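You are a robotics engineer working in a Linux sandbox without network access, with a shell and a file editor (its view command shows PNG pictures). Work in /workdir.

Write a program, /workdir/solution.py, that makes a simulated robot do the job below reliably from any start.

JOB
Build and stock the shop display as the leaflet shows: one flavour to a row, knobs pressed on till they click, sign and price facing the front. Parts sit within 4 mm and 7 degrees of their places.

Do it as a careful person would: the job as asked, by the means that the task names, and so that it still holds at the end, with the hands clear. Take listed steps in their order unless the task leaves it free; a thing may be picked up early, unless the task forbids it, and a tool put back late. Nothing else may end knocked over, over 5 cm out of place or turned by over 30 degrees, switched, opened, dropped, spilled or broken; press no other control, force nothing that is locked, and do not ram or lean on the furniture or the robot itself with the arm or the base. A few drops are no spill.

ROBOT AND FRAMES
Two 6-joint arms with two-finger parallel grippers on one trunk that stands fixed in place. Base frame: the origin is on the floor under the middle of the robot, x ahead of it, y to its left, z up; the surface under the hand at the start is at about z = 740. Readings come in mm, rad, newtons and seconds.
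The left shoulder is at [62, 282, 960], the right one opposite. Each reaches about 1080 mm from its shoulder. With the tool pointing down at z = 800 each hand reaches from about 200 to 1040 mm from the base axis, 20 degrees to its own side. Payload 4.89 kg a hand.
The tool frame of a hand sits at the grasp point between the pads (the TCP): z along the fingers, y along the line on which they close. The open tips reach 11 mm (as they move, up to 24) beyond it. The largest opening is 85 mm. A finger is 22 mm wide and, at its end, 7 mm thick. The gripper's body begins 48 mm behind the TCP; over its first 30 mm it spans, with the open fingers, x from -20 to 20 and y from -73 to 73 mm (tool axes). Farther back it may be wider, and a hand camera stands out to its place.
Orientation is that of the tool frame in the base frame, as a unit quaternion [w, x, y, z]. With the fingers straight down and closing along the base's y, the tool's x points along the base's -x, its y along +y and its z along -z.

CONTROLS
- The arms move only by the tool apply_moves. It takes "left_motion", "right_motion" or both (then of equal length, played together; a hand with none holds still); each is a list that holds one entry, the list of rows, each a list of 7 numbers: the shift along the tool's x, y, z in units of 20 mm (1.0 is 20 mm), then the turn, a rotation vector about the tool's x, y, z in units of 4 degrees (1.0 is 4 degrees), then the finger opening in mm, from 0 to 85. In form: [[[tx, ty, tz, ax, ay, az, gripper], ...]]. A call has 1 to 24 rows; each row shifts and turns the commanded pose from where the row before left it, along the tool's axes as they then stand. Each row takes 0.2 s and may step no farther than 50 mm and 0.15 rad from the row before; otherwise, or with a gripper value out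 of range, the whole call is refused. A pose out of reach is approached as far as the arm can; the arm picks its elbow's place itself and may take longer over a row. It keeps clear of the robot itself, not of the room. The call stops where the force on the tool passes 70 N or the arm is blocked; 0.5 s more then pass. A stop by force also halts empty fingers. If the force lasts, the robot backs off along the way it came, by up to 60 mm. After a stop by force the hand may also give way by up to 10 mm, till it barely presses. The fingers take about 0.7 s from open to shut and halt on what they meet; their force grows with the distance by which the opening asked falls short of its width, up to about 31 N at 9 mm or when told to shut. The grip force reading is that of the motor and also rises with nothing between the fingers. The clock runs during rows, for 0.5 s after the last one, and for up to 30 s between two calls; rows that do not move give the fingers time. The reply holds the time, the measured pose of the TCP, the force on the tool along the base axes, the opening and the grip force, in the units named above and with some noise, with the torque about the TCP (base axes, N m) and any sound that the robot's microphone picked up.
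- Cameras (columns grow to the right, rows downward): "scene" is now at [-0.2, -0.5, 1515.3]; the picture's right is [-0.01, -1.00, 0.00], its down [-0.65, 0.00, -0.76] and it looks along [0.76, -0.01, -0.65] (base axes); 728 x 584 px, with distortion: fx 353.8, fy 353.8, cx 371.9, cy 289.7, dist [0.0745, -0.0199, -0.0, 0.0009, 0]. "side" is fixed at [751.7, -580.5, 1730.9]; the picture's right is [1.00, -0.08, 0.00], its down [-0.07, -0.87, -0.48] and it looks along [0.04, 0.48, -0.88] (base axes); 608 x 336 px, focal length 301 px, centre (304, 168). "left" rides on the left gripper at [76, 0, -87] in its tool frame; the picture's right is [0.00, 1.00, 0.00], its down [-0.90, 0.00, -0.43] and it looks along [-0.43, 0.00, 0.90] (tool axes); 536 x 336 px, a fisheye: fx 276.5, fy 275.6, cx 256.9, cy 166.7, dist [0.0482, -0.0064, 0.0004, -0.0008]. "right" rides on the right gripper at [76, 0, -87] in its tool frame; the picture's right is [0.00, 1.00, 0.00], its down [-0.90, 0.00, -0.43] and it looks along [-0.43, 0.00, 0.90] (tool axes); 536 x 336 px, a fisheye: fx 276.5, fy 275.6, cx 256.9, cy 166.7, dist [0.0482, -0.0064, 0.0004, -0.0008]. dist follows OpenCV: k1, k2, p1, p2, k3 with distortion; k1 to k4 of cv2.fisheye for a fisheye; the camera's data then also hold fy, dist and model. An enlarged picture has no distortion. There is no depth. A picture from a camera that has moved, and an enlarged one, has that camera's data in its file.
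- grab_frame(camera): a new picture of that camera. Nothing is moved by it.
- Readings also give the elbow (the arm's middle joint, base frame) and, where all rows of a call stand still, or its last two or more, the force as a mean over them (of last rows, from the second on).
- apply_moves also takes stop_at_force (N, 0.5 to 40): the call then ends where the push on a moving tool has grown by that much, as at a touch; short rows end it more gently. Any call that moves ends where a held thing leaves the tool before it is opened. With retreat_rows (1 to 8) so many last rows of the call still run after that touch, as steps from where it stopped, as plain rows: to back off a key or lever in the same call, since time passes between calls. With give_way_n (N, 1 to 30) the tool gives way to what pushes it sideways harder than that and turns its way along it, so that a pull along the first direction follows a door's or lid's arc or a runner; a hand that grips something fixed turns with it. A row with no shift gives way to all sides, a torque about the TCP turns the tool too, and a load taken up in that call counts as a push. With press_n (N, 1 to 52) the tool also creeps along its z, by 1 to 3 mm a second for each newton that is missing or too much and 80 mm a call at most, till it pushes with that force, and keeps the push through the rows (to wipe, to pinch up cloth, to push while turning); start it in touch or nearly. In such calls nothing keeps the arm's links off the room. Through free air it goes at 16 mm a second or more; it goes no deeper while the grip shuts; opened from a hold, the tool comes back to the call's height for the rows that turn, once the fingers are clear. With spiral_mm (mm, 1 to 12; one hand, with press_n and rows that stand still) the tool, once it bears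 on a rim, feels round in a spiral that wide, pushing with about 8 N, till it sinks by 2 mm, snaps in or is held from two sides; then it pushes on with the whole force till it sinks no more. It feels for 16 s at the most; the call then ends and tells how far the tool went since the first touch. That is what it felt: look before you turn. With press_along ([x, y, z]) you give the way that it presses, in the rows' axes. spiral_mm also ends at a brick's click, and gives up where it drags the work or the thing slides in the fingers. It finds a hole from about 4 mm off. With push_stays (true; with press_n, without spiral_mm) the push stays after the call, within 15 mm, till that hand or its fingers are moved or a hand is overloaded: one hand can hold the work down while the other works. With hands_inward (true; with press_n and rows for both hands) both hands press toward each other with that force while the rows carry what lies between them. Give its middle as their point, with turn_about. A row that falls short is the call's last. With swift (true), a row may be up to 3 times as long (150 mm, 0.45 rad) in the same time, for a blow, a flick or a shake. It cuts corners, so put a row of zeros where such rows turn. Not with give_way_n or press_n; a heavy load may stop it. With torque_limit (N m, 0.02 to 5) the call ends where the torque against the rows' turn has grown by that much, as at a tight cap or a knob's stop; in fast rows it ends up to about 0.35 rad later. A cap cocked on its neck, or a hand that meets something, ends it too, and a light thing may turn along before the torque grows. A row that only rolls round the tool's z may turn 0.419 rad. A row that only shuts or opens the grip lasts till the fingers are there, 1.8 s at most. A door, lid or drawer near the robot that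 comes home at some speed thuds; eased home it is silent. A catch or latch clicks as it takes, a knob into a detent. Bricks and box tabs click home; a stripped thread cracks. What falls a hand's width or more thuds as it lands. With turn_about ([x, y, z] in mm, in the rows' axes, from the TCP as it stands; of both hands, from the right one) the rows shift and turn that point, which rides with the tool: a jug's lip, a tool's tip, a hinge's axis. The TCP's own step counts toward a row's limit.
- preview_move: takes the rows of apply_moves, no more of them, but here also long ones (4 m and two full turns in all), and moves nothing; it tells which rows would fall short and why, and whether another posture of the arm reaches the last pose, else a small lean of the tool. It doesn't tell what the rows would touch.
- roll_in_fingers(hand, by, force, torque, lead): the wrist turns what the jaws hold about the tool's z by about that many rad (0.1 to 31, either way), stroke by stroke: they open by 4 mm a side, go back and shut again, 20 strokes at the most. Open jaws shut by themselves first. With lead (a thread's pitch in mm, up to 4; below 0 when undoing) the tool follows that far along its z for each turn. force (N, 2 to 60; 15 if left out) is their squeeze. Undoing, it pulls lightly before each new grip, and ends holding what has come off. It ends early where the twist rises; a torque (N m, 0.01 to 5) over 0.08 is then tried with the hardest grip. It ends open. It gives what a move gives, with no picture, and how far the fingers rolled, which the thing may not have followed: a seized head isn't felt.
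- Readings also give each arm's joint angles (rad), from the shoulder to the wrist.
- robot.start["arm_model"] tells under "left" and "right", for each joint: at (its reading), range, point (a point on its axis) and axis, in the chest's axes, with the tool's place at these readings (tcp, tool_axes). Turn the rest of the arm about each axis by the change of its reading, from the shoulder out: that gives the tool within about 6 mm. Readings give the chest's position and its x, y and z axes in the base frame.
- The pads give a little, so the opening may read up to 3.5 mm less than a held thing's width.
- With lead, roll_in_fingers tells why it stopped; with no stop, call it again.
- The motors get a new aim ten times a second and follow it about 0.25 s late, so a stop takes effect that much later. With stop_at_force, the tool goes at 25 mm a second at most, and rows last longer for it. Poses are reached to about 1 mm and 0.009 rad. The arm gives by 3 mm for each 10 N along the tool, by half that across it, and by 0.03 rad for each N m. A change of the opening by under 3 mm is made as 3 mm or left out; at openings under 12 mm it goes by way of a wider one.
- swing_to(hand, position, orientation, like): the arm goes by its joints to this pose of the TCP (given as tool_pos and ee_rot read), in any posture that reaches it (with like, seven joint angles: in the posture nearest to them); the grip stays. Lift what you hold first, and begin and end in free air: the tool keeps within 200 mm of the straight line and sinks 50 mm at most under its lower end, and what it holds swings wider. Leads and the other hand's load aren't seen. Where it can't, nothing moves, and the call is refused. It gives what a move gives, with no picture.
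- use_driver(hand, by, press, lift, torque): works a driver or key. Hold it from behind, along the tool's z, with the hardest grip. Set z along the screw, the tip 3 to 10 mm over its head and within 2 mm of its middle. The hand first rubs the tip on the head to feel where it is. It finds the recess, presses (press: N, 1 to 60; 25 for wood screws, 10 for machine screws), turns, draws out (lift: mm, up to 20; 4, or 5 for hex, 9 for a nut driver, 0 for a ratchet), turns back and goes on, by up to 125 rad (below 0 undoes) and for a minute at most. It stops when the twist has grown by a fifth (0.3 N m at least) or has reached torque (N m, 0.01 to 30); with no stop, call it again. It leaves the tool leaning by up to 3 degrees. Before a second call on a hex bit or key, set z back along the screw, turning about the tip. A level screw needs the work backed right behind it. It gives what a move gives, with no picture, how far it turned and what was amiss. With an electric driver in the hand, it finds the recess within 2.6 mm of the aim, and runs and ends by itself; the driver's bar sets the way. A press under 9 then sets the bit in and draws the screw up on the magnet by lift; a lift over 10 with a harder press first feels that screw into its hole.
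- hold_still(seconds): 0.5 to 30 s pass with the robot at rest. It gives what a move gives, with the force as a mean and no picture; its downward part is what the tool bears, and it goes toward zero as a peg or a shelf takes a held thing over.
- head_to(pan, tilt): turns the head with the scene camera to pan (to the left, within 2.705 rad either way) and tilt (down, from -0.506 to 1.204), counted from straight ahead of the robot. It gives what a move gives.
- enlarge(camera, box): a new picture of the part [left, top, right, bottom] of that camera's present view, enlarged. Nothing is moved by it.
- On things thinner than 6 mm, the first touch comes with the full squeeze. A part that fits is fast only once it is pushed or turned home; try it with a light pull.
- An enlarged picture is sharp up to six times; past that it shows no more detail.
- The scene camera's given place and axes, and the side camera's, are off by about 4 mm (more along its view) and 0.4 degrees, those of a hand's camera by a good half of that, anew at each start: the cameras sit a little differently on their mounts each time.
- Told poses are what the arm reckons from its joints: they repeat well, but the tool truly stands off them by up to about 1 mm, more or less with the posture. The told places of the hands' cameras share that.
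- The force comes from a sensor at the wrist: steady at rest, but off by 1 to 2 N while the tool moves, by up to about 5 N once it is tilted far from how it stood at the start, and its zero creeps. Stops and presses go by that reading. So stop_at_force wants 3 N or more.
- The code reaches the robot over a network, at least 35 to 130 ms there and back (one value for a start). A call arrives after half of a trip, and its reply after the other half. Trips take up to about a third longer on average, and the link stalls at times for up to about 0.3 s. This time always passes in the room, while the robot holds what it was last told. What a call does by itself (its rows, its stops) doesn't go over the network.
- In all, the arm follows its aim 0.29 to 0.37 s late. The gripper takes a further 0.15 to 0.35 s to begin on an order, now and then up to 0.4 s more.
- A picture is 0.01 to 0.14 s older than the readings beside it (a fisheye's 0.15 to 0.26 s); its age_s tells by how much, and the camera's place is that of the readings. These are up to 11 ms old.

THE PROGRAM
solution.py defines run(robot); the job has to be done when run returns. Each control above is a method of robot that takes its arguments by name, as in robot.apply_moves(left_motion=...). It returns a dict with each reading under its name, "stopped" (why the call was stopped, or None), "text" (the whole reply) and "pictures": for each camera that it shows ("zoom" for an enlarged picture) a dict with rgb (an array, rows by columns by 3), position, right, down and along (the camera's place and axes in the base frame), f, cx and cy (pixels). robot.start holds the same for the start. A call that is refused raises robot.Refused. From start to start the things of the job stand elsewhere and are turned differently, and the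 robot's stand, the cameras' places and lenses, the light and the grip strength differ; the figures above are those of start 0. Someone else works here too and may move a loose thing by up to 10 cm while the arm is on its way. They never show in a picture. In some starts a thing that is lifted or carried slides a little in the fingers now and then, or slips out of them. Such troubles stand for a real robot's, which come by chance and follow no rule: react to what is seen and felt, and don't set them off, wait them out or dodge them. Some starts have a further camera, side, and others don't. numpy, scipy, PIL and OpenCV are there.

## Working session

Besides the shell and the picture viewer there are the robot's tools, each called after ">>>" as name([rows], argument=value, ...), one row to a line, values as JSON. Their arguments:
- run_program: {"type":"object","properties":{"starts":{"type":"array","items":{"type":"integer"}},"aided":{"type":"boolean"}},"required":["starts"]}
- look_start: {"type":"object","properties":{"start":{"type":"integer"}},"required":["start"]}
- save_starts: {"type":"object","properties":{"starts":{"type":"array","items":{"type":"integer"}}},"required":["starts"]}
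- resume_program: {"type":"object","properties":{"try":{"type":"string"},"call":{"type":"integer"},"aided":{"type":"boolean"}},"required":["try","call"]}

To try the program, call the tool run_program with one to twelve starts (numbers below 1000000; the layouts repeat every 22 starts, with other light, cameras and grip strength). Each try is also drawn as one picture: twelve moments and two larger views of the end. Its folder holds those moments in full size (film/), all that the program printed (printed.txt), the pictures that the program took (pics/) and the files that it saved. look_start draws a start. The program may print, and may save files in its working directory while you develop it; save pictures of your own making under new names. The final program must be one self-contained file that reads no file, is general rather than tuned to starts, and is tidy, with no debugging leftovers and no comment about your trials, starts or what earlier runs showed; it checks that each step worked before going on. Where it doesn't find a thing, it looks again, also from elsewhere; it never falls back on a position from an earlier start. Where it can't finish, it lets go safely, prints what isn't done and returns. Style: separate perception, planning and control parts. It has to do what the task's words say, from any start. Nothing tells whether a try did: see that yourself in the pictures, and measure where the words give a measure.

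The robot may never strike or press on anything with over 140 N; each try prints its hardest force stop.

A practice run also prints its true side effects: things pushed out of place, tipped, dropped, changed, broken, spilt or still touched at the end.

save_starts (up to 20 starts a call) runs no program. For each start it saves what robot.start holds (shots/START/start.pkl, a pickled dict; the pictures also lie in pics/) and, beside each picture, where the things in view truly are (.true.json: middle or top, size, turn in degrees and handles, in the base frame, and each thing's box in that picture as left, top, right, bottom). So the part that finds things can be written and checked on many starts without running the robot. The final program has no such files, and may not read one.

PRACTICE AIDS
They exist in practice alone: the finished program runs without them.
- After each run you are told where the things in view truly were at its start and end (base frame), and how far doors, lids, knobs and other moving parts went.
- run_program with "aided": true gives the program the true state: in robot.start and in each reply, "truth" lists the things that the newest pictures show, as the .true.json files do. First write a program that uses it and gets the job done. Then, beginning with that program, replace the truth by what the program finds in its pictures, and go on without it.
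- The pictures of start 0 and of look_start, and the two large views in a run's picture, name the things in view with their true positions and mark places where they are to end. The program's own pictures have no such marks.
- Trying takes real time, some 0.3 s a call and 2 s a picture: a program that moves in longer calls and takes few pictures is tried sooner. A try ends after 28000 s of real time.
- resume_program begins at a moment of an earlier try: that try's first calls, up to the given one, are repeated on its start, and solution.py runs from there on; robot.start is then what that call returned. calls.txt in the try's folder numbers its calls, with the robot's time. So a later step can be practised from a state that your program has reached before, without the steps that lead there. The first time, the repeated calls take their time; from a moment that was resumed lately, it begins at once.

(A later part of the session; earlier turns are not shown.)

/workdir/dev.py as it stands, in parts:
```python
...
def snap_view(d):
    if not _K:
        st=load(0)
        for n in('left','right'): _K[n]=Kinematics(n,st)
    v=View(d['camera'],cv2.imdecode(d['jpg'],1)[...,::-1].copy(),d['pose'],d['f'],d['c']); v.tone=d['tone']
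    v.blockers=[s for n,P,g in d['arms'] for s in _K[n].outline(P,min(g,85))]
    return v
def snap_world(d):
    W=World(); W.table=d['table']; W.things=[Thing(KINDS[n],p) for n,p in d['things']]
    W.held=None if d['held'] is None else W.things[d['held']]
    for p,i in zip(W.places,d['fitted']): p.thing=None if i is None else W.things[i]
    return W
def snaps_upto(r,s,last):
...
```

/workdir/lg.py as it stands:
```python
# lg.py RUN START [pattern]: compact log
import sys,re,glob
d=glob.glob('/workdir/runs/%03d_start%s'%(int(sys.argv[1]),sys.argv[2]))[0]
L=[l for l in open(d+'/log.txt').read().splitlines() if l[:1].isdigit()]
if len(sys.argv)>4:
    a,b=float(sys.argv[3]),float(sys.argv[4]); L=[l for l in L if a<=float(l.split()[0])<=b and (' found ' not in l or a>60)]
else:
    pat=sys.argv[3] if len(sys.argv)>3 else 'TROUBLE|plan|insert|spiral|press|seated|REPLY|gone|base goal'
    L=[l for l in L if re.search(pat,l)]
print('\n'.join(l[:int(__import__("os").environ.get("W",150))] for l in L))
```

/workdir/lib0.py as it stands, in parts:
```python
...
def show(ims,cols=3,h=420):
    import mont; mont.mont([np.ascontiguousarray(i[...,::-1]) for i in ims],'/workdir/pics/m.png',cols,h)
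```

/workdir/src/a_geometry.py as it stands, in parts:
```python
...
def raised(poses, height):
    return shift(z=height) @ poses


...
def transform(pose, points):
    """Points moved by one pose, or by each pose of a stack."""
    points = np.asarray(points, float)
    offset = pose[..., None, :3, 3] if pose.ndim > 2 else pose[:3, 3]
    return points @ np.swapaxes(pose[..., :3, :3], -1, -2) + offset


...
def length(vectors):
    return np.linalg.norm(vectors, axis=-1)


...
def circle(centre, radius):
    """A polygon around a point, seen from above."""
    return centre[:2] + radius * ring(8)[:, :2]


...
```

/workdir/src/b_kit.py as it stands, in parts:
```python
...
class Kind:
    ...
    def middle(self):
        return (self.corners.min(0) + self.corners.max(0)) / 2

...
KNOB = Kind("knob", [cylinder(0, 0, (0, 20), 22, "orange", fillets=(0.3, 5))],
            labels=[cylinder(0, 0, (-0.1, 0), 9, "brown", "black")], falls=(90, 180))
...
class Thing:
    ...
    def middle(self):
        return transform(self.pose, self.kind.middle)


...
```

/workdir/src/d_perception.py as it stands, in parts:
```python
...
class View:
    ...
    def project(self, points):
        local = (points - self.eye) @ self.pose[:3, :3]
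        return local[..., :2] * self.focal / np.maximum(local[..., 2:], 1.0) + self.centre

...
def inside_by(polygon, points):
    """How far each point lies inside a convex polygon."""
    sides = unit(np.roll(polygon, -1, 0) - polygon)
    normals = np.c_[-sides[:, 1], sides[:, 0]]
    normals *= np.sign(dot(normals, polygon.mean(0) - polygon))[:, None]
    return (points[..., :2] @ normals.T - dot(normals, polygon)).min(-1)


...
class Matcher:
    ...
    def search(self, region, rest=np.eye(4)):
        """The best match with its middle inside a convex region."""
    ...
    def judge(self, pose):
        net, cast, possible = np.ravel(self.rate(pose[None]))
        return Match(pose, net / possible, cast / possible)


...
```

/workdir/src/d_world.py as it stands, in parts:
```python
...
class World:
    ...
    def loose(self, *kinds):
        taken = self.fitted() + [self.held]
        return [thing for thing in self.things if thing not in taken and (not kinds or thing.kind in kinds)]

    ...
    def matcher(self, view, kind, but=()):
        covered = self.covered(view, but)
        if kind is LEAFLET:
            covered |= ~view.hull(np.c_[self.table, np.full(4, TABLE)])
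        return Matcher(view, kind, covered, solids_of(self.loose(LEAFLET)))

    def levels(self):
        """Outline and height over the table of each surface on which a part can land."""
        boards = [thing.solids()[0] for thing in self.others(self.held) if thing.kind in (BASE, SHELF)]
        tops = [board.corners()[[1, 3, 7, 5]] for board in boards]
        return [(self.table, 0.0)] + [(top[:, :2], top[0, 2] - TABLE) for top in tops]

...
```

```bash
cd /workdir && cat src/g_job.py
```

```text
# ======================================================================================
# Control: getting about and looking around
# ======================================================================================

class Scout:
    """Moves the hands through free air and keeps the knowledge of the table up to date."""

    def __init__(self, robot):
        self.arms = [Arm(robot, name) for name in ("left", "right")]
        self.eyes = Eyes(robot, self.arms)
        self.world = World()
        self.planner = Planner(self.world, self.arms)

    def move(self, arm, goal):
        load = (arm.load.kind, arm.hold) if arm.load else None
        path = plan_path(arm, arm.command, goal, max(arm.gap, arm.opening), self.planner.obstacles(arm.load), load)
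        if path is None:
            raise Trouble(f"no free way for the {arm.name} arm")
        arm.travel(path)

    def park(self, *arms):
        for arm in arms:
            if length((arm.pose - parking_pose(arm))[:3, 3]) > 20:
                self.move(arm, parking_pose(arm))

    def go(self, arm, goal):
        """Takes an arm, with what it holds, to a pose, once the other is out of the way."""
        self.park(*(other for other in self.arms if other is not arm))
        self.move(arm, goal)

    def arms_by_nearness(self, point):
        return sorted(self.arms, key=lambda arm: length(arm.shoulder - point))

    def look_at(self, arm, target, distance, yaw=0.0):
        """A view of a point from a hand, at about that distance, or None if the hand can't get there."""
        for tool in (viewpoint(arm, target, distance + more, yaw) for more in (0, 45, 90)):
            if tool is not None and hand_gaps(arm, tool[None], FULL_OPENING, self.planner.obstacles())[0] > 20:
                self.go(arm, tool)
                arm.set_fingers(FULL_OPENING)
                return self.eyes.from_hand(arm)
        return None

    def look_around(self, target, distance):
        """Close views of a point from two sides."""
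        views = []
        for arm, yaw in itertools.product(self.arms_by_nearness(target), (-55, 55, 0, -110, 110)):
            if len(views) < 2:
                views += filter(None, [self.look_at(arm, target, distance, yaw * DEG)])
        if not views:
            raise Trouble("no hand gets near enough to look")
        return views

    def identify(self, point, kinds, instead_of=None):
        """Looks at a point from close by and takes note of the part that lies there; tells if there is one."""
        world = self.world
        views = self.look_around(point, 210 + 0.4 * max(kind.size.max() for kind in kinds))
        world.things = world.others(instead_of)
        _, thing = max((world.identify(views, point, kind) for kind in kinds), key=lambda option: option[0])
        note("identified", *((thing.kind.name, "up %.2f" % thing.pose[2, 2], thing.middle()) if thing else (None, point)))  #D
        if thing:
            world.things.append(thing)
        return thing is not None

    def inspect(self, thing):
        """Makes sure which way up and round a part is."""
        if not self.identify(thing.middle(), [thing.kind], thing):
            self.world.upset = True
            raise Trouble(f"the {thing.kind.name} is not seen from close by")

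    def calibrate(self):
        """Finds the table and the parts, and tunes the cameras on the base."""
        world = self.world
        self.park(*self.arms)
        overview = self.eyes.overview()
        world.things, world.table = [], find_table(overview)
        world.find_missing(overview)
        if not world.base:
            raise Trouble("the base is not to be seen")
        views = [self.look_at(arm, world.base.middle(), 300, yaw * DEG) for arm in self.arms for yaw in (-60, 0, 60)]
        views = [view for view in views if view]
        if not self.eyes.calibrate(world.base, views[1:] + views[:1] + [overview]):
            raise Trouble("the cameras don't agree on the base")
        world.things, world.table = [world.base], find_table(overview)
        for view in [overview] + views:
            world.find_missing(view)

    def lost_kinds(self):
        return [kind for kind in self.world.missing() if kind in PINCHES]

    def track_down(self, view, dismissed):
        """Takes a close look at what a view leaves unexplained, as long as parts are missing."""
        while self.lost_kinds() and len(dismissed) < 10:
            points = [point for point in self.world.strays(view)
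                      if all(length((point - other)[:2]) > 25 for other in dismissed)]
            if not points:
                return
            self.world.upset = True
            if not self.identify(points[0], self.lost_kinds()):
                dismissed.append(points[0])

    def survey(self):
        """Looks over the table from the head and, as long as parts are missing, from the hands."""
        world, dismissed = self.world, []
        self.park(*self.arms)
        view = self.eyes.overview()
        if not world.display_stands(view) and not world.find_display(view):
            raise Trouble("the display is not to be seen")
        world.check_loose(view)
        self.track_down(view, dismissed)
        middle = world.table.mean(0)
        for (x, yaw), y in itertools.product(((100, 0), (-170, 0), (160, 70), (-60, -70)), (0, -330, 330)):
            target = np.r_[middle + (x, y), TABLE]
            if world.missing() and (view := self.look_at(self.arms_by_nearness(target)[0], target, 380, yaw * DEG)):
                world.check_loose(view)
                self.track_down(view, dismissed)
        world.upset &= bool(world.missing())


# ======================================================================================
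# Control: handling the parts
# ======================================================================================

class Handler:
    """Picks parts up, and puts them down or into their places."""

    def __init__(self, scout):
        self.scout, self.eyes, self.world, self.planner = scout, scout.eyes, scout.world, scout.planner

    def check_target(self, arm, thing, tolerance):
        """Looks at a part from the hand; tells whether it still stands where it was expected."""
        expected = thing.pose
        if thing.kind is SIGN:
            span = thing.middle() + lattice((-150, 150), (-150, 150), (-60, 60))
            self.world.check_loose(self.eyes.from_head(span), thing.middle())
            if length((thing.pose - expected)[:3, 3]) < 4:
                thing.pose = expected
        view = self.eyes.from_hand(arm)
        if thing.kind is BASE:
            seen = self.world.fit_display([view])
            self.world.check_loose(view)
        else:
            seen = thing in self.world.check_loose(view, thing.middle())
        return seen and misfit(thing.kind, thing.pose, expected)[0] < tolerance

    def grasp(self, transfer):
        """Closes the fingers on a part; returns its pose in the tool's frame."""
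        arm, thing, grip = transfer.arm, transfer.thing, transfer.grip
        name, lift = thing.kind.name, lift_height(thing.kind)
        relative = inverse(thing.pose) @ transfer.start
        opening = arm.opening = min(grip.width + transfer.spare_opening, FULL_OPENING)
        self.scout.go(arm, raised(transfer.start @ grip.tool, lift))
        if not self.check_target(arm, thing, 12):
            raise Trouble(f"the {name} is not where it was")
        tool = thing.pose @ relative @ grip.tool
        if hand_gaps(arm, tool[None], opening, self.planner.obstacles(thing))[0] < 0.3:
            raise Trouble(f"no room to take the {name}")
        arm.settle(raised(tool, lift), tolerance=1.0, tries=1)
        if arm.feel_down(lift - 2, 7.0, 5.0) or not self.check_target(arm, thing, 3.5):
            arm.rise(tool[2, 3] + lift - arm.pose[2, 3])
            self.check_target(arm, thing, 0)
            raise Trouble(f"the {name} has moved")
        arm.settle(thing.pose @ relative @ grip.tool, tolerance=0.7, tries=2)
        hold = inverse(arm.pose) @ thing.pose @ relative
        arm.set_fingers(0)
        note("gripped", name, arm.gap, hold[:3, 3] - inverse(grip.tool)[:3, 3])  #D
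        if not grip.width - 5 < arm.gap < grip.width + 3:
            arm.set_fingers(opening)
            arm.rise(lift)
            if thing.kind is not BASE:
                self.world.forget(thing, fallen=True)
            raise Trouble(f"the fingers missed the {name}")
        return shift(y=-transform(hold @ grip.tool, EZ * 15)[1]) @ hold

    def pick(self, transfer):
        transfer.arm.take(transfer.thing, self.grasp(transfer))
        self.world.held = transfer.thing
        transfer.arm.rise(lift_height(transfer.thing.kind))

    def check_hold(self, arm, views):
        """Finds how the part sits in the fingers."""
        arm.load.pose = arm.pose @ arm.firm_hold
        seen, slid = self.world.fit_held(views, arm.pose)
        if not seen:
            raise Trouble(f"the {arm.load.kind.name} is not seen in the fingers")
        arm.hold = inverse(arm.pose) @ arm.load.pose
        if slid:
            arm.firm_hold = arm.hold

    def release(self, arm):
        lift = lift_height(arm.load.kind)
        self.world.held = None
        arm.let_go(arm.load_width + RELEASE_GAP)
        arm.rise(lift, 10.0)

    def put_down(self, transfer):
        """Stands the held part on the table."""
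        arm, thing, lift = transfer.arm, transfer.thing, lift_height(transfer.thing.kind)
        self.scout.go(arm, raised(transfer.end @ transfer.grip.tool, lift))
        if self.world.fit_held([self.eyes.from_hand(arm)], arm.pose)[0]:
            arm.hold = inverse(arm.pose) @ thing.pose
        arm.settle(raised(transfer.end, lift - 10) @ inverse(arm.hold), tolerance=1.0, tries=1)
        if not arm.feel_down(lift - 18, 8.0, 5.0):
            arm.feel_down(20, 5.0, 2.0)
        self.release(arm)
        thing.pose = shift(*(thing.pose - transfer.end)[:2, 3]) @ transfer.end
        thing.sure = transfer.start[2, 2] > 0.8 and thing.upright
        if not self.check_target(arm, thing, 12) and thing in self.world.things:
            thing.sure = False

    def views_of(self, arm, kind):
        """The hand's view and, for the long parts, the head's as well."""
        if kind not in (SHELF, SIGN):
            return [self.eyes.from_hand(arm)]
        return [self.eyes.from_hand(arm, 215), self.eyes.from_head(self.world.display_span(150 if kind is SHELF else 250))]

    def align(self, arm, place, twist, height):
        """Looks, and brings the held part to a height above its place; returns how far off it was."""
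        world = self.world
        views = self.views_of(arm, place.kind)
        if not world.fit_display(views) and not world.find_display(views[0]):
            raise Trouble("the display is not where it was")
        world.fit_seated(views, [support.thing for support in place.supports])
        self.check_hold(arm, views)
        goal = world.goal(place) @ twist
        ends = np.outer((-PEG_X, PEG_X) if place.kind in (SHELF, SIGN) else (0,), EX)
        off = length(transform(raised(goal, height), ends) - transform(arm.load.pose, ends)).max()
        above = arm.load.pose[2, 3] - goal[2, 3]
        if length((goal - arm.load.pose)[:2, 3]) > 12:
            self.scout.move(arm, raised(goal @ inverse(arm.hold), max(above, lift_height(place.kind))))
            return off
        if above > height + 5:
            arm.glide(raised(goal, above) @ inverse(arm.load.pose), 10.0)
            if arm.feel_down(above - height, 8.0, 5.0):
                arm.rise(8)
                return off
        arm.settle(raised(goal, height) @ inverse(arm.hold), transform(arm.hold, ends))
        return off

    def insert(self, arm, place, twist):
        """Lowers the held part into its place till it rests there."""
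        hover, tight = place.depth + 4, place.kind is KNOB
        for attempt in range(4):
            for _ in range(4):
                if self.align(arm, place, twist, hover) < 2.5:
                    break
            level = self.world.goal(place)[2, 3]
            touched = arm.feel_down(hover + 6, 6.0, 2.0)
            short = arm.load.pose[2, 3] - level
            note("insert", place.name, touched, short, arm.force)  #D
            if 2.5 < short < hover and (attempt or tight):
                arm.press_down(9.0, spiral_mm=4.0)
                short = arm.load.pose[2, 3] - level
                note("spiral", short)  #D
            if short < (4 if attempt or tight else 2.5):
                return
            arm.rise(max(hover - short, 5))
        raise Trouble(f"the {place.name} doesn't go in")

    def push_knob(self, arm, knob, stance):
        """Presses a knob home with the tips of the shut fingers."""
        tool = turn(swing(stance[:3, 2], -EZ), stance[:3, 3]) @ stance
        if arm.slack(raised(tool[None], LIFT))[0] < 5:
            tool = stance.copy()
        tool[:3, 3] = transform(knob.pose, EZ * KNOB.size[2]) - tool[:3, 2] * tip_reach(0)
        self.scout.go(arm, raised(tool, 50))
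        arm.set_fingers(0)
        if arm.feel_down(60, 6.0, 4.0):
            arm.press_down(45.0)
        note("push", arm.heard_click)  #D
        arm.rise(LIFT)
        arm.set_fingers(FULL_OPENING / 2)

    def check_seat(self, arm, thing, expected):
        """Finds where a part has come to rest, from more sides if in doubt; tells whether it was seen."""
        views = self.views_of(arm, thing.kind)
        self.world.fit_display(views)
        thing.pose = expected
        seen, sure = self.world.fit_placed(views, thing)
        if not sure:
            thing.pose = expected
            views = self.scout.look_around(thing.middle(), 230 + 0.4 * thing.kind.size.max())
            seen, _ = self.world.fit_placed(views, thing)
        return seen

    def fit(self, transfer, place):
        """Takes a part to its place and checks that it sits there."""
        arm, thing, world = transfer.arm, transfer.thing, self.world
        twist = inverse(world.goal(place)) @ transfer.end
        self.pick(transfer)
        self.scout.go(arm, raised(world.goal(place) @ twist @ transfer.grip.tool, lift_height(thing.kind)))
        arm.heard_click = False
        self.insert(arm, place, twist)
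        if place.kind is KNOB:
            arm.press_down(32.0)
            note("press", arm.heard_click, arm.load.pose[2, 3] - world.goal(place)[2, 3], arm.force)  #D
        self.release(arm)
        seen = self.check_seat(arm, thing, world.goal(place) @ twist)
        if place.kind is KNOB and seen and not arm.heard_click and length((thing.pose - world.goal(place))[:2, 3]) < 3:
            self.push_knob(arm, thing, transfer.end @ transfer.grip.tool)
            seen = self.check_seat(arm, thing, world.goal(place) @ twist)
        if place.kind is KNOB and arm.heard_click:
            thing.pose, place.clicked = world.goal(place), True
        elif not seen:
            world.forget(thing, fallen=True)
            raise Trouble(f"the {place.name} is not seen in its place")
        elif not world.in_place(thing, place):
            raise Trouble(f"the {place.name} doesn't sit right")
        place.thing = thing

    def slide_base(self, transfer):
        """Pinches the base between two pockets and draws it over the table."""
        arm, world = transfer.arm, self.world
        self.grasp(transfer)
        hold = inverse(arm.pose) @ world.base.pose
        track = self.planner.base_track(transfer.end) @ inverse(world.base.pose) @ arm.command
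        arm.play(tool_poses(along_path([arm.coordinates(pose) for pose in track], 5.0, 0.025)), rest=2, stop_at_force=20.0)
        world.move_display(arm.pose @ hold)
        arm.set_fingers(transfer.grip.width + transfer.spare_opening)
        arm.rise(LIFT)
        view = self.eyes.from_hand(arm)
        if not world.fit_display([view], 10.0) and not world.find_display(view):
            raise Trouble("the base is not where it was drawn")

    def free_hand(self, arm):
        """After a trouble: stands what the hand still holds on the table, or notes that it is lost."""
        thing, arm.load = arm.load, None
        arm.play([], rest=6)
        if arm.gap > 3:
            arm.take(thing, arm.hold)
            arm.rise(max(TABLE + 170 - arm.pose[2, 3], 10))
            if transfer := self.planner.drop_off(arm):
                self.put_down(transfer)
                return
            arm.feel_down(arm.pose[2, 3] - TABLE, 5.0, 5.0)
            self.release(arm)
        else:
            self.world.held = None
            arm.rise(25)
        self.world.forget(thing, fallen=True)


# ======================================================================================
# Control: the job
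# ======================================================================================

class Job:
    """Carries out the leaflet's steps in their order, and takes up the thread after a trouble."""

    PATIENCE = 30  # moves that may pass without one more part in its place

    def __init__(self, robot):
        self.scout = Scout(robot)
        self.handler = Handler(self.scout)
        self.setbacks, self.last_setback = (Trouble, robot.Refused), None
        self.arms, self.world, self.planner = self.scout.arms, self.scout.world, self.scout.planner
        self.calibrated = self.checked = False
        self.base_goal = None

    def put_aside(self, transfer):
        self.handler.pick(transfer)
        self.handler.put_down(transfer)
        self.planner.moved_aside.append(transfer.thing)

    def base_is_handy(self):
        pose = self.world.base.pose
        if self.base_goal is not None and misfit(BASE, pose, self.base_goal)[0] < 15:
            return misfit(BASE, pose, self.base_goal)[1] < 5 * DEG
        return self.planner.stretch(pose[None])[0] < 1 and abs(wrap(yaw_of(pose) + np.pi / 2)) < 12 * DEG

    def set_out_base(self):
        """One move toward having the base within reach and facing the robot."""
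        planner = self.planner
        goal = self.base_goal = planner.base_goal()
        note("base goal", goal[:2, 3], yaw_of(goal) / DEG)  #D
        in_the_way = planner.in_the_way(goal)
        if in_the_way:
            planner.reserved = [BASE.solids[0].moved(pose) for pose in planner.base_track(goal)]
            transfer = next(filter(None, map(planner.set_aside, in_the_way)), None)
            planner.reserved = []
            if transfer is None:
                raise Trouble("no room can be made for the base")
            self.put_aside(transfer)
        elif transfer := planner.base_grip(goal):
            self.handler.slide_base(transfer)

    def fill(self, place):
        """One move toward filling a place."""
        world, kind = self.world, place.kind
        if not world.loose(kind):
            raise Trouble(f"no {kind.name} is to be found")
        transfer, final = self.planner.next_transfer(place)
        if transfer is None:
            for thing in world.loose(kind):
                thing.sure = False
            raise Trouble(f"no way to get at the {kind.name}")
        note("plan", place.name, final, transfer.thing.kind.name, transfer.arm.name, transfer.cost, transfer.arm.coordinates(transfer.end @ transfer.grip.tool)[3:] / DEG)  #D
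        if final:
            self.handler.fit(transfer, place)
        else:
            self.put_aside(transfer)

    def check_display(self):
        """Looks the finished display over, and reopens the places whose parts don't sit right."""
        world = self.world
        self.scout.park(*self.arms)
        front = self.scout.eyes.from_head(world.display_span())
        views = self.scout.look_around(transform(world.base.pose, (0, 0, 60)), 340)
        world.fit_display(views + [front])
        carrying = [support for place in world.places for support in place.supports]
        for place in world.places:
            thing, expected = place.thing, place.thing.pose
            if place in carrying or place.clicked:
                continue
            if not world.fit_placed(views, thing)[1]:
                thing.pose = expected
                if not world.fit_placed(self.scout.look_around(thing.middle(), 250), thing)[0]:
                    world.forget(thing, fallen=True)
                    continue
            if place.kind in (SIGN, PRICE) and world.faces_away(front, thing):
                thing.pose = thing.pose @ turn(EZ * np.pi)
            if not world.in_place(thing, place):
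                place.thing = None
        self.checked = all(place.thing for place in world.places)

    def next_move(self):
        world = self.world
        place = next((place for place in world.places if not place.thing), None)
        unsure = [thing for thing in world.loose(*PINCHES) if not thing.sure]
        if not self.calibrated:
            self.scout.calibrate()
            self.calibrated = True
            if world.missing():
                self.scout.survey()
        elif place is None:
            self.check_display()
        elif unsure:
            self.scout.inspect(unsure[0])
        elif transfer := self.planner.tidy_up():
            note("plan tidy False", transfer.thing.kind.name, transfer.arm.name, transfer.cost, transfer.start[:3, 2], transfer.end[:3, 2], transfer.end[:3, 3])  #D
            self.put_aside(transfer)
        elif not self.base_is_handy() and not any(thing.kind in TUBS for thing in world.fitted()):
            self.set_out_base()
        else:
            self.fill(place)

    def free_hands(self):
        for arm in self.arms:
            if arm.load:
                self.handler.free_hand(arm)

    def recover(self, troubles):
        self.free_hands()
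        for arm in self.arms:
            if troubles > 1 and arm.pose[2, 3] < TABLE + 200:
                arm.rise(30)
        if self.calibrated and (troubles > 1 or self.world.missing()):
            self.scout.survey()

    def attempt(self, action, *arguments):
        """Carries out an action; tells whether it went without trouble."""
        try:
            action(*arguments)
        except self.setbacks as setback:
            note("TROUBLE", setback)  #D
            self.last_setback = setback
            return False
        return True

    def work(self):
        most, idle, troubles = 0, 0, 0
        while not self.checked and idle < self.PATIENCE:
            ready = not troubles or self.attempt(self.recover, troubles)
            troubles = 0 if ready and self.attempt(self.next_move) else troubles + 1
            fitted = len(self.world.fitted())
            most, idle = max(most, fitted), 0 if fitted > most else idle + 1

    def finish(self):
        """Lets go, clears the hands away and prints whatever isn't done."""
        reason = self.last_setback
        for _ in range(3):
            if self.attempt(self.free_hands) and self.attempt(self.scout.park, *self.arms):
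                break
        places = self.world.places
        undone = [place.name + " not in its place" for place in places if not place.thing]
        undone += [place.name + " not heard to click" for place in places
                   if place.kind is KNOB and place.thing and not place.clicked]
        if undone or not self.checked:
            print("Not done:", ", ".join(undone) or "the last check", f"(last trouble: {reason})")
        else:
            print("The display is built and stocked.")


def run(robot):
    job = Job(robot)
    start_notes(job)  #D
    job.work()
    job.finish()
```

```bash
cd /workdir && sed -n 183,222p src/d_perception.py; cat ev.py dev.py sv.py ed.py; ls exp runs | head -120
```

```text
    @property
    def good(self):
        return self.share > 0.4 and self.score > max(0.25, 0.42 * self.share)


class Matcher:
    """Rates poses of one kind by the colours in a view, but for covered pixels and places behind screens."""

    def __init__(self, view, kind, covered, screens=()):
        self.view, self.kind, self.screens = view, kind, screens
        unknown = covered | (view.rgb.max(-1) == 0)
        votes = [np.where(unknown, 0, 2 * view.chance(colours, 0.35) - 1) for colours in palettes_of(kind)]
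        self.votes = np.pad(np.array(votes, np.float32), ((0, 0), (1, 1), (1, 1)))
        self.main_colour = (view.chance(kind.solids[0].colours) > 0.6) & ~unknown

    def rate(self, poses, count=None):
        """For each pose: votes for it less those against, votes cast, and votes possible."""
        points, normals, layers = (part[:count] for part in pattern_of(self.kind, poses[0, 2, 2] > 0.8))
        points, normals = transform(poses, points), normals @ np.swapaxes(poses[:, :3, :3], 1, 2)
        weights = np.maximum(dot(normals, unit(self.view.eye - points)) - 0.1, 0)
        limits = np.array(self.votes.shape[:0:-1]) - 1
        pixels = np.clip(self.view.project(points) + 1.5, 0, limits).astype(int)
        votes = self.votes[layers, pixels[..., 1], pixels[..., 0]]
        return dot(weights, votes), dot(weights, votes != 0), weights.sum(1) + 1e-6

    def promising(self, points, radius):
        """Whether enough of the kind's main colour shows around each point."""
        sums = cv2.integral(self.main_colour.astype(np.uint8))
        scale = self.view.focal / length(points - self.view.eye)
        pixels, limits = self.view.project(points), self.main_colour.shape[::-1]
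        (left, top), (right, bottom) = (np.clip(pixels + side * radius * scale[:, None], 0, limits).astype(int).T
                                        for side in (-1, 1))
        found = sums[bottom, right] + sums[top, left] - sums[top, right] - sums[bottom, left]
        return found / scale ** 2 > 0.5 * np.prod(np.sort(self.kind.solids[0].half)[::2])

    def best_of(self, spots, rest, keep):
        """The best few rows of x, y and yaw, sifted with more and more of the pattern."""
        for count in (16, 60, None):
            scores = np.concatenate([self.rate(resting(part, rest), count)[0]
# ev.py RUN START [from] [count]: short story of a try
import sys,re,glob
d=glob.glob('/workdir/runs/%03d_start%s'%(int(sys.argv[1]),sys.argv[2]))[0]; out=[]
t0=float(sys.argv[3]) if len(sys.argv)>3 else 0
for l in open(d+'/log.txt'):
    if not l[:1].isdigit() or float(l.split()[0])<t0: continue
    l=l.strip(); m=None
    if m:=re.match(r'(\d+) plan tidy False (\w+) \w* ?(left|right) \S+ \[.* (\S+)\] \[.* (\S+)\] \[',l): out.append('%s tidy %s %s>%s'%(m[1],m[2],m[4],m[5]))
    elif m:=re.match(r'(\d+) plan (.*) False (.*?) (left|right) \d',l): out.append('%s aside %s'%(m[1],m[3]))
    elif m:=re.match(r'(\d+) plan (.*) True',l): out.append('%s >%s'%(m[1],m[2]))
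    elif m:=re.match(r'(\d+) INJECTED (.*)',l): out.append('%s DROP %s'%(m[1],re.sub(r'\.\d|,','',m[2])))
    elif m:=re.match(r'(\d+) identified (.*)',l): out.append('id '+re.sub(r'(\d\d)\.\d','\\1',m[2]))
    elif 'TROUBLE' in l and 'slipped' not in l or 'CRASH' in l: out.append(re.sub(r'TROUBLE |the ','',l)[:70].replace(' ',' !',1))
    elif 'slipped' in l and not (out and 'DROP' in out[-1]): out.append(l.split()[0]+' SLIP')
print('; '.join(out[:int(sys.argv[4]) if len(sys.argv)>4 else 50]))
import glob,os,time,sys
for f in sorted(glob.glob('/workdir/src/[a-e]*.py')): exec(compile(open(f).read(),f,'exec'))
def note(*a): pass
def snapshot(v): pass
def delta(*a): return 0
from lib0 import load,truth,views,show
NAMES={'display base':BASE,'short post':SHORT_POST,'display shelf':SHELF,'tall post':TALL_POST,'header sign':SIGN,'price block':PRICE,'spiral cracker tub':BROWN_TUB,'macaroni tub':RED_TUB,'cheese stick tub':YELLOW_TUB}
def mkview(v,start):
    p=v['pic']; R=Rotation.from_matrix(np.c_[p['right'],p['down'],p['along']]).as_matrix()
    w=View(v['cam'],p['rgb'],make_pose(p['position'],R),p['f'],(p['cx'],p['cy']))
    w.blockers=[s for n,(P,g) in v['tools'].items() for s in Kinematics(n,start).outline(P,g)]
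    return w
def true_things(s):
    return [Thing(NAMES[t['name']],flat_pose(*t['centre'][:2],TABLE,t['yaw']*DEG)) for t in truth(s) if t['name'] in NAMES]
def draw(view,things,img=None):
    img=view.rgb.copy() if img is None else img
    for t in things:
        for s in t.solids():
            h=cv2.convexHull((view.project(s.corners())*8).astype(np.int32)); cv2.polylines(img,[h],True,(255,0,255),1,cv2.LINE_AA,3)
        a=view.project(transform(t.pose,[[0,0,t.kind.size[2]],[0,-25,t.kind.size[2]]]))
        if t.kind.period>4: cv2.line(img,*[tuple(int(q) for q in b) for b in a],(0,255,0),2)
    return img
def disc(c,r): return np.asarray(c)[:2]+r*ring(8)[:,:2]
def draw_edges(view,things,allthings=None,reach=1.5,k=2):
    img=cv2.resize(view.rgb,None,fx=k,fy=k,interpolation=cv2.INTER_CUBIC)
    for t in things:
        R=measure_edges(view,t,opaque_solids(allthings or things,t),reach)
        for r in R:
            p=((view.project(r[:3])+.5)*k-.5)*8; ok=abs(r[6])<3*np.hypot(.4*r[7],.12)
            cv2.circle(img,(int(p[0]),int(p[1])),9,(255,255,255) if r[8]<.2 else (0,255,0) if ok else (255,0,255),-1,cv2.LINE_AA,3)
    return img
def calibrated(s):
    st=load(s); L=views(s); V=[mkview(v,st) for v in L]
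    w=stitch(V[:3]); w.blockers=V[0].blockers; tab=find_table(w)
    B=[v for v,l in zip(V,L) if l['tag']=='base']; O=[v for v,l in zip(V,L) if l['tag']=='over']
    T=true_things(s); b=[t for t in T if t.kind is BASE][0]
    flat=(20,20,.01,1e-4,1e-4,.2)
    m=Matcher(w,BASE,w.outline(w.blockers,10)).search(disc(b.pose[:2,3],40))
    b0=Thing(BASE,m.pose); fit_edges([w],[Unknown([b0],b0.pose,flat)],[b0],6)
    w.pose=b.pose@inverse(b0.pose)@w.pose; told={v.camera:v.pose for v in B}; hand=(2.5,2.5,3,.005,.005,.005)
    fit_edges(B+[w],[Unknown([b],b.pose,flat)],[b],10,dict(left=hand,right=hand,scene=(20,20,20,.02,.02,.02)))
    new={v.camera:v.pose for v in B}
    for v in O: v.pose=v.pose@inverse(told[v.camera])@new[v.camera]
    return T,w,B,O,tab
def regress(kind,rows):
    R=np.vstack(rows); R=R[(R[:,8]>.5)&(np.abs(R[:,6])<2)]; parts=list(kind.solids)+list(kind.hollows)
    for i,p in enumerate(parts):
        r=R[R[:,9]==i]
        if len(r)<20: continue
        q=r[:,:3]-p.pose[:3,3]; n=r[:,3:6]; hollow=i>=len(kind.solids)
        top=q[:,2]>p.half[2]-max(p.fillets)-.3; bot=q[:,2]<-p.half[2]+max(p.fillets)+.3
        if p.round: A=np.c_[n[:,:2],dot(n[:,:2],unit(q[:,:2])),n[:,2]*top,n[:,2]*bot]; lab='dx dy dr top bot'
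        else: A=np.c_[n[:,:2],n[:,:2]*np.sign(q[:,:2])*(np.abs(q[:,:2])>p.half[:2]-1),n[:,2]*top,n[:,2]*bot]; lab='dx dy hx hy top bot'
        w=np.ones(len(r))
        for _ in range(8):
            x=np.linalg.solve(A.T@(A*w[:,None])+.3*np.eye(A.shape[1]),A.T@(w*r[:,6])); e=r[:,6]-A@x; w=1/(1+(e/.25)**2)
        print(kind.name,i,p.pose[:2,3],len(r),' '.join('%s %.2f'%z for z in zip(lab.split(),x)),'mad %.2f'%np.median(np.abs(e)))
def local_rows(view,t,T,reach=2):
    R=measure_edges(view,t,opaque_solids(T,t),reach); R[:,:3]=transform(inverse(t.pose),R[:,:3]); R[:,3:6]=R[:,3:6]@t.pose[:3,:3]; return R
import pickle
KINDS={k.name:k for k in KIT}
def run_dir(r,s=None):
    return sorted(glob.glob('/workdir/runs/%03d_start%s'%(r,'*' if s is None else s)))[0]
def snaps(r,s=None):
    out={}
    with open(run_dir(r,s)+'/snaps.pkl','rb') as f:
        while True:
            try: d=pickle.load(f)
            except EOFError: break
            out[d['n']]=d
    return out
_K={}
def snap_view(d):
    if not _K:
        st=load(0)
        for n in('left','right'): _K[n]=Kinematics(n,st)
    v=View(d['camera'],cv2.imdecode(d['jpg'],1)[...,::-1].copy(),d['pose'],d['f'],d['c']); v.tone=d['tone']
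    v.blockers=[s for n,P,g in d['arms'] for s in _K[n].outline(P,min(g,85))]
    return v
def snap_world(d):
    W=World(); W.table=d['table']; W.things=[Thing(KINDS[n],p) for n,p in d['things']]
    W.held=None if d['held'] is None else W.things[d['held']]
    for p,i in zip(W.places,d['fitted']): p.thing=None if i is None else W.things[i]
    return W
def snaps_upto(r,s,last):
    out={}
    with open(run_dir(r,s)+'/snaps.pkl','rb') as f:
        while True:
            try: d=pickle.load(f)
            except EOFError: break
            if d['n']>last: break
            out[d['n']]=d
    return out
def crop(S,n,kind,m=None,k=3,half=None):
    v=snap_view(S[n]); W=snap_world(S[m or n]); t=min((t for t in W.things if t.kind is kind),key=lambda t:length(t.middle()-v.eye))
    e=draw_edges(v,[t],W.things,1.5,k); p=(v.project(t.middle())*k).astype(int); r=int(k*(half or .75*kind.size.max())*v.focal/length(t.middle()-v.eye))
    return np.clip(e[max(p[1]-r,0):p[1]+r,max(p[0]-r,0):p[0]+r]*1.5,0,255).astype(np.uint8)
# sv.py RUN START n[:m][e|r] ...   picture n with the things as known at picture m (default n); e: edges, r: raw
import os; os.path.exists("/workdir/pics/m.png") and os.remove("/workdir/pics/m.png")
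from dev import *
r,s=int(sys.argv[1]),sys.argv[2]; S=snaps_upto(r,s,3000); ims=[]; H=int(os.environ.get('H',500)); C=int(os.environ.get('C',3))
for a in sys.argv[3:]:
    mode=a[-1] if a[-1] in 'er' else ''; a=a.rstrip('er').split(':'); v=snap_view(S[int(a[0])]); W=snap_world(S[int(a[-1])])
    vis=[t for t in W.things if (t.middle()-v.eye)@v.pose[:3,2]>30 and t.kind is not LEAFLET]
    im=v.rgb.copy() if mode=='r' else draw_edges(v,vis,W.things) if mode=='e' else draw(v,vis)
    cv2.putText(im,a[0],(5,22),0,.8,(255,255,0),2); ims.append(im)
show(ims,C,H)
def sub(path, old, new):
    path='/workdir/src/'+path; s=open(path).read()
    assert s.count(old)==1, (path, old, s.count(old))
    open(path,'w').write(s.replace(old,new))
def between(path, start, end, new):
    path='/workdir/src/'+path; s=open(path).read()
    assert s.count(start)==1, (path, start, s.count(start))
    a=s.index(start); b=s.index(end,a) if end else len(s)
    open(path,'w').write(s[:a]+new+s[b:])
A,B,C,D,W,P,F,G='a_geometry.py b_kit.py c_robot.py d_perception.py d_world.py e_planning.py f_control.py g_job.py'.split()
exp:
base.py
colours.py
drops.py
fallen.py
fallsim.py
faulty.py
gather.py
hand.py
plansim.py
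probe.py
scatter.py
side.py
t1.py
wtest.py

runs:
003_start0
004_start0
005_start0
006_start0
007_start0
008_start1
008_start2
008_start3
008_start4
008_start5
008_start6
008_start7
008_start8
009_start0
009_start1
009_start10
009_start2
009_start3
009_start4
009_start5
009_start6
009_start7
009_start8
009_start9
010_start0
011_start0
012_start0
013_start0
014_start0
015_start0
015_start1
015_start2
015_start3
016_start3
017_start3
018_start0
018_start1
018_start100
018_start101
018_start102
018_start3
019_start2
019_start5
019_start7
020_start2
020_start4
020_start6
020_start8
021_start2
021_start4
021_start6
021_start8
```

```bash
cd /workdir && python3 ev.py 21 8 0 60; echo; W=150 python3 lg.py 21 8 'knob|insert|spiral' | head -70
```

```text
id price block up 1.00 [717 90 756]; 129 DROP knob [854 -378 834]; id knob up -0.01 [817 -323 749]; 157 tidy knob -0.0>0.0; id knob up -0.17 [686 -134 750]; 203 tidy knob -0.2>1.0; id knob up 1.00 [648 -91 750]; 356 DROP knob [648 -92 832]; id knob up -0.05 [652 -122 749]; 384 tidy knob -0.1>1.0; id knob up 1.00 [673 -104 753]; 486 >left tall post; 517 >right tall post; 555 >left short post; 577 DROP short post [777 56 856]; id short post up 0.00 [796 125 753]; 607 tidy short 0.0>1.0; 624 !fingers missed short post; id short post up 0.01 [798 109 753]; 648 tidy short 0.0>1.0; 665 SLIP; id short post up 0.01 [796 100 753]; 693 tidy short 0.0>1.0; 708 SLIP; id short post up -0.03 [796 99 752]; 736 tidy short -0.0>1.0; id short post up 1.00 [800 133 764]; 785 >left short post; 816 >right short post; 857 >middle shelf; 873 DROP shelf [683 -313 905]; id shelf up 1.00 [671 -337 746]; 899 >middle shelf; 945 >top shelf; 996 >left knob; 1113 !left knob doesn't go in; 1132 >left knob; 1264 !left knob doesn't go in; 1266 DROP knob [780 52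 898]; id knob up 1.00 [766 7.9 799]; 1297 >left knob; 1344 !no way to get at knob; id knob up 1.00 [766 7.9 799]; 1364 !no way to get at knob; id knob up 1.00 [766 7.9 799]; 1376 !no way to get at knob; id knob up 1.00 [766 7.8 799]; 1388 !no way to get at knob; id knob up 1.00 [766 8.0 799]; 1400 !no way to get at knob; id knob up 1.00 [766 7.8 799]; 1412 !no way to get at knob; id knob up 1.00 [766 7.8 799]; 1424 !no way to get at knob; id knob up 1.00 [766 7.7 799]; 1436 !no way to get at knob; id knob up 1.00 [766 7.8 799]; 1448 !no way to get at knob; id knob up 1.00 [766 7.9 799]; 1460 !no way to get at knob

7 found knob [664.9 -41.4 740.0] 0.99 1.00
7 found knob [709.5 -59.0 740.0] 0.99 1.00
50 found knob [696.8 -52.7 740.0] 0.99 1.00
50 found knob [652.9 -35.4 740.0] 0.99 1.00
84 not seen knob [696.5 -51.6] 0.00 0.00
126 gripped knob 21.80 [0.3 0.1 0.5]
129 INJECTED knob [854.0, -378.0, 834.0]
134 TROUBLE the knob slipped in the fingers
142 found knob [819.7 -323.4 740.0] 0.97 1.00
157   lies knob [817.1 -323.8 751.6] 0.99 0.69 208 0.99
157   lies knob [817.1 -323.8 751.6] 0.99 0.69 208 1.00
157   lies knob [817.1 -323.8 751.6] 0.99 0.68 211 0.99
157   lies knob [817.1 -323.8 751.6] 0.99 0.68 211 1.00
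157   lies knob [817.4 -324.4 749.2] -0.06 0.80 256 0.88
157   lies knob [817.4 -324.4 749.2] -0.06 0.80 256 0.88
157   lies knob [817.6 -323.0 749.7] -0.01 0.84 255 0.88
157   lies knob [817.6 -323.0 749.7] -0.01 0.84 255 0.89
157   lies knob [817.4 -324.4 749.2] -0.06 0.79 253 0.87
157   lies knob [817.4 -324.4 749.2] -0.06 0.79 253 0.89
157 identified knob up -0.01 [817.6 -323.0 749.7]
157 plan tidy False knob right 2.76 [0.0 1.0 -0.0] [-1.0 0.0 0.0] [697.7 -131.7 751.0]
171 gripped knob 21.10 [0.1 -0.3 -0.4]
178   fit knob 0.39 33 [-1.8 -0.3 -0.7 0.0 0.0 -0.0]
178   fit knob 0.91 22 [0.2 -0.0 -5.7 0.0 -0.1 -0.1]
178   fit knob 0.56 39 [0.6 0.6 -6.5 -0.0 -0.2 0.0]
178   fit knob 0.80 61 [1.5 -0.6 3.3 -0.2 -0.9 -3.0]
178   fit knob 0.62 29 [0.3 -0.2 0.5 0.0 -32.6 -0.5]
178   fit knob 0.44 36 [3.9 0.5 -2.9 1.8 31.3 3.3]
203   lies knob [686.5 -134.5 750.9] -0.17 0.88 201 0.95
203   lies knob [686.5 -134.5 750.9] -0.17 0.88 201 0.97
203   lies knob [686.4 -134.4 753.2] 0.99 0.80 210 0.92
203   lies knob [686.4 -134.4 753.2] 0.99 0.80 210 0.92
203   lies knob [686.4 -134.4 753.2] 0.99 0.80 210 0.92
203   lies knob [686.4 -134.4 753.2] 0.99 0.80 210 0.92
203   lies knob [686.5 -133.9 752.4] -0.05 0.76 249 0.84
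203   lies knob [686.5 -133.9 752.4] -0.05 0.76 249 0.86
203 identified knob up -0.17 [686.5 -134.5 750.9]
203 plan tidy False knob left 3.44 [-1.0 0.0 -0.2] [0.0 0.0 1.0] [687.7 -117.7 740.0]
227 gripped knob 19.80 [0.5 -0.4 0.4]
236   fit knob 0.42 52 [2.0 -0.0 -0.4 -0.0 -0.0 0.0]
236   fit knob 0.65 57 [0.1 -0.9 -8.7 -0.1 1.6 0.2]
236   fit knob 0.66 58 [-0.3 -1.0 -10.4 -0.1 1.5 0.2]
236   fit knob 0.18 89 [13.3 0.9 16.7 0.1 31.1 -0.8]
236   fit knob 0.97 76 [-10.7 1.7 3.0 0.8 -66.7 -0.8]
249 not seen knob [676.2 -113.0] 0.00 0.00
267   lies knob [647.6 -91.7 751.1] -0.04 0.60 243 0.66
267   lies knob [647.6 -91.7 751.1] -0.04 0.60 243 0.71
267   lies knob [648.1 -91.5 748.9] -0.00 0.72 246 0.66
267   lies knob [648.1 -91.5 748.9] -0.00 0.72 246 0.61
267   lies knob [648.0 -91.9 749.6] 1.00 0.97 184 0.63
267   lies knob [648.0 -91.9 749.6] 1.00 0.97 184 0.61
267   lies knob [648.0 -91.9 749.5] 1.00 0.97 186 0.63
267   lies knob [648.0 -91.9 749.5] 1.00 0.97 186 0.61
267   lies knob [648.0 -94.0 749.7] -0.91 0.51 288 0.28
267   lies knob [648.0 -94.0 749.7] -0.91 0.51 288 0.27
267 identified knob up 1.00 [648.0 -91.9 750.0]
281 gripped knob 21.80 [0.1 0.4 0.6]
287   fit knob 1.00 80 [0.4 1.2 0.2 0.1 0.0 -0.0]
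356 gripped knob 21.10 [0.0 0.1 -0.5]
356 INJECTED knob [648.0, -92.5, 832.6]
360 TROUBLE the knob slipped in the fingers
369 found knob [654.2 -122.6 740.0] 0.97 1.00
384   lies knob [652.9 -122.3 750.3] 1.00 0.73 211 0.98
384   lies knob [652.9 -122.3 750.3] 1.00 0.73 211 0.97
384   lies knob [652.3 -122.1 749.8] -0.05 0.83 251 0.91
384   lies knob [652.3 -122.1 749.8] -0.05 0.83 251 0.92
384   lies knob [652.3 -121.9 745.1] -0.16 0.79 212 0.91
384   lies knob [652.3 -121.9 745.1] -0.16 0.79 212 0.92
384   lies knob [652.9 -122.3 750.3] 1.00 0.71 212 0.97
384   lies knob [652.9 -122.3 750.3] 1.00 0.71 212 0.97
```

```bash
cd /workdir && H=420 C=3 python3 sv.py 21 8 487r 491r 491e
```

```text
(no output)
```

View /workdir/pics/m.png

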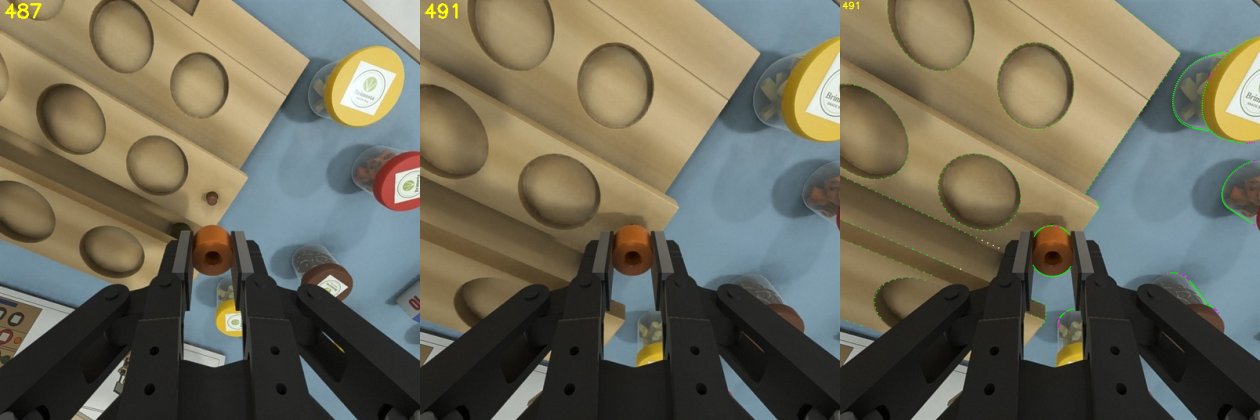

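```bash
cd /workdir && W=130 python3 lg.py 21 8 369 440 | grep -v '  fit' | awk '!s[$0]++' | head -60
```

```text
369 pic 158 scene
369 pic 159 scene
369 pic 160 scene
369 found knob [654.2 -122.6 740.0] 0.97 1.00
379 pic 163 right
384 pic 165 right
384   lies knob [652.9 -122.3 750.3] 1.00 0.73 211 0.98
384   lies knob [652.9 -122.3 750.3] 1.00 0.73 211 0.97
384   lies knob [652.3 -122.1 749.8] -0.05 0.83 251 0.91
384   lies knob [652.3 -122.1 749.8] -0.05 0.83 251 0.92
384   lies knob [652.3 -121.9 745.1] -0.16 0.79 212 0.91
384   lies knob [652.3 -121.9 745.1] -0.16 0.79 212 0.92
384   lies knob [652.9 -122.3 750.3] 1.00 0.71 212 0.97
384 identified knob up -0.05 [652.3 -122.1 749.8]
384 plan tidy False knob right 3.24 [-0.8 0.5 -0.1] [0.0 0.0 1.0] [673.7 -103.7 740.0]
392 pic 168 right
394 settle 0 [0.0 0.5 -0.4]
398 pic 171 right
399 settle 1 [-0.5 -0.6 0.4]
401 gripped knob 21.10 [0.1 0.8 0.3]
408 pic 176 right
410 settle 0 [0.5 0.5 0.1]
419 pic 182 right
425 pic 185 right
430 pic 187 right
430   lies knob [674.0 -103.8 755.4] -0.15 0.53 248 0.68
430   lies knob [674.0 -103.8 755.4] -0.15 0.53 248 0.62
430   lies knob [673.2 -103.6 757.7] -0.16 0.41 251 0.67
430   lies knob [673.2 -103.6 757.7] -0.16 0.41 251 0.60
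430   lies knob [673.5 -104.0 754.3] 1.00 0.94 212 0.76
430   lies knob [673.5 -104.0 754.3] 1.00 0.94 212 0.68
430   lies knob [673.5 -104.0 754.3] 1.00 0.93 212 0.76
430   lies knob [673.5 -104.0 754.3] 1.00 0.93 212 0.68
430 identified knob up 1.00 [673.5 -104.0 753.9]
430 base goal [761.4 -60.4] -90.52
435 pic 189 right
436 settle 0 [-0.3 -0.0 -0.4]
440 pic 192 right
```

```bash
cd /workdir && cat > exp/knobcrop.py <<'E'
from dev import *
S=snaps_upto(21,8,200)
ims=[]
for n,p in ((163,(652,-122,750)),(165,(652,-122,750)),(168,(652,-122,750)),(171,(652,-122,750)),(185,(673,-104,752)),(187,(673,-104,752))):
    v=snap_view(S[n]); q=v.project(np.array(p,float)).astype(int); r=45
    im=cv2.resize(v.rgb[max(q[1]-r,0):q[1]+r,max(q[0]-r,0):q[0]+r],None,fx=4,fy=4,interpolation=cv2.INTER_CUBIC)
    cv2.putText(im,str(n),(5,22),0,.8,(255,255,0),2); ims.append(im)
show(ims,6,210)
E
python3 exp/knobcrop.py
```

```text
(no output)
```

View /workdir/pics/m.png

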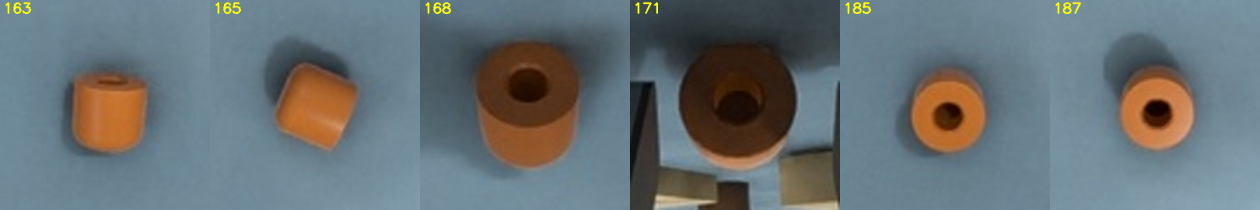

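```bash
cd /workdir && cat > exp/dbg1.py <<'E'
from dev import *
S=snaps_upto(21,8,200)
V=[snap_view(S[n]) for n in (185,187)]; W=snap_world(S[185])
t=min(W.loose(KNOB),key=lambda t:length(t.middle()-(673,-104,752))); W.things.remove(t)
ms=[W.matcher(v,KNOB) for v in V]
print({round(h) for r,h in W.levels() if inside_by(r,t.middle())>-40})
for rest in KNOB.rests:
  for h in (0,20):
    for m in ms:
        x=m.search(circle(t.middle(),50),raised(rest,h)); print(rest[2,2].round(2),h,transform(x.pose,KNOB.middle).round(1),[round(q.judge(x.pose).score,2) for q in ms])
E
python3 exp/dbg1.py; W=120 python3 lg.py 21 2 1060 1130 | awk '!s[$0]++' | head -30
```

```text
{0}
1.0 0 [ 674.9 -106.3  750. ] [np.float64(0.94), np.float64(0.51)]
1.0 0 [ 674.6 -102.8  750. ] [np.float64(0.87), np.float64(0.65)]
1.0 20 [ 669.8 -101.2  770. ] [np.float64(0.9), np.float64(-0.43)]
1.0 20 [ 673.9 -108.3  770. ] [np.float64(-0.06), np.float64(0.57)]
0.0 0 [ 675.9 -105.5  751. ] [np.float64(0.93), np.float64(0.68)]
0.0 0 [ 675.2 -104.6  751. ] [np.float64(0.89), np.float64(0.72)]
0.0 20 [ 669.2 -102.1  771. ] [np.float64(0.92), np.float64(-0.37)]
0.0 20 [ 673.4 -109.8  771. ] [np.float64(-0.14), np.float64(0.64)]
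-1.0 0 [ 674.9 -104.5  750. ] [np.float64(0.2), np.float64(0.07)]
-1.0 0 [671.4 -97.3 750. ] [np.float64(-0.28), np.float64(0.11)]
-1.0 20 [ 669.9 -102.   770. ] [np.float64(0.17), np.float64(-0.14)]
-1.0 20 [ 672.4 -112.5  770. ] [np.float64(-0.34), np.float64(0.04)]
1064 REPLY injected: the held thing left the tool {}
1064 TROUBLE the red tub slipped in the fingers
1074 pic 550 scene
1074 pic 551 scene
1074 pic 552 scene
1084 pic 555 left
1090 pic 557 left
1090 identified None [1006.9 209.8 754.0]
1102 pic 561 right
1106 pic 563 right
1110 pic 565 right
1118 pic 568 right
1118 identified None [1096.8 -254.7 754.0]
1128 pic 571 left
```

```bash
cd /workdir && cat > exp/crops.py <<'E'
# crops.py RUN START x y z r n n n ... : crops around a point
from dev import *
r,s=int(sys.argv[1]),sys.argv[2]; p=np.array(sys.argv[3:6],float); half=float(sys.argv[6]); ns=[int(a) for a in sys.argv[7:]]
S=snaps_upto(r,s,max(ns)); ims=[]
for n in ns:
    v=snap_view(S[n]); q=v.project(p).astype(int); k=int(half*v.focal/length(p-v.eye))
    im=cv2.resize(cv2.getRectSubPix(v.rgb,(2*k,2*k),(float(q[0]),float(q[1]))),(300,300),interpolation=cv2.INTER_CUBIC)
    cv2.putText(im,str(n),(5,22),0,.8,(255,255,0),2); ims.append(im)
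show(ims,min(len(ims),5),int(os.environ.get('H',260)))
E
python3 exp/crops.py 21 2 1000 207 765 70 552 555 557
```

```text
(no output)
```

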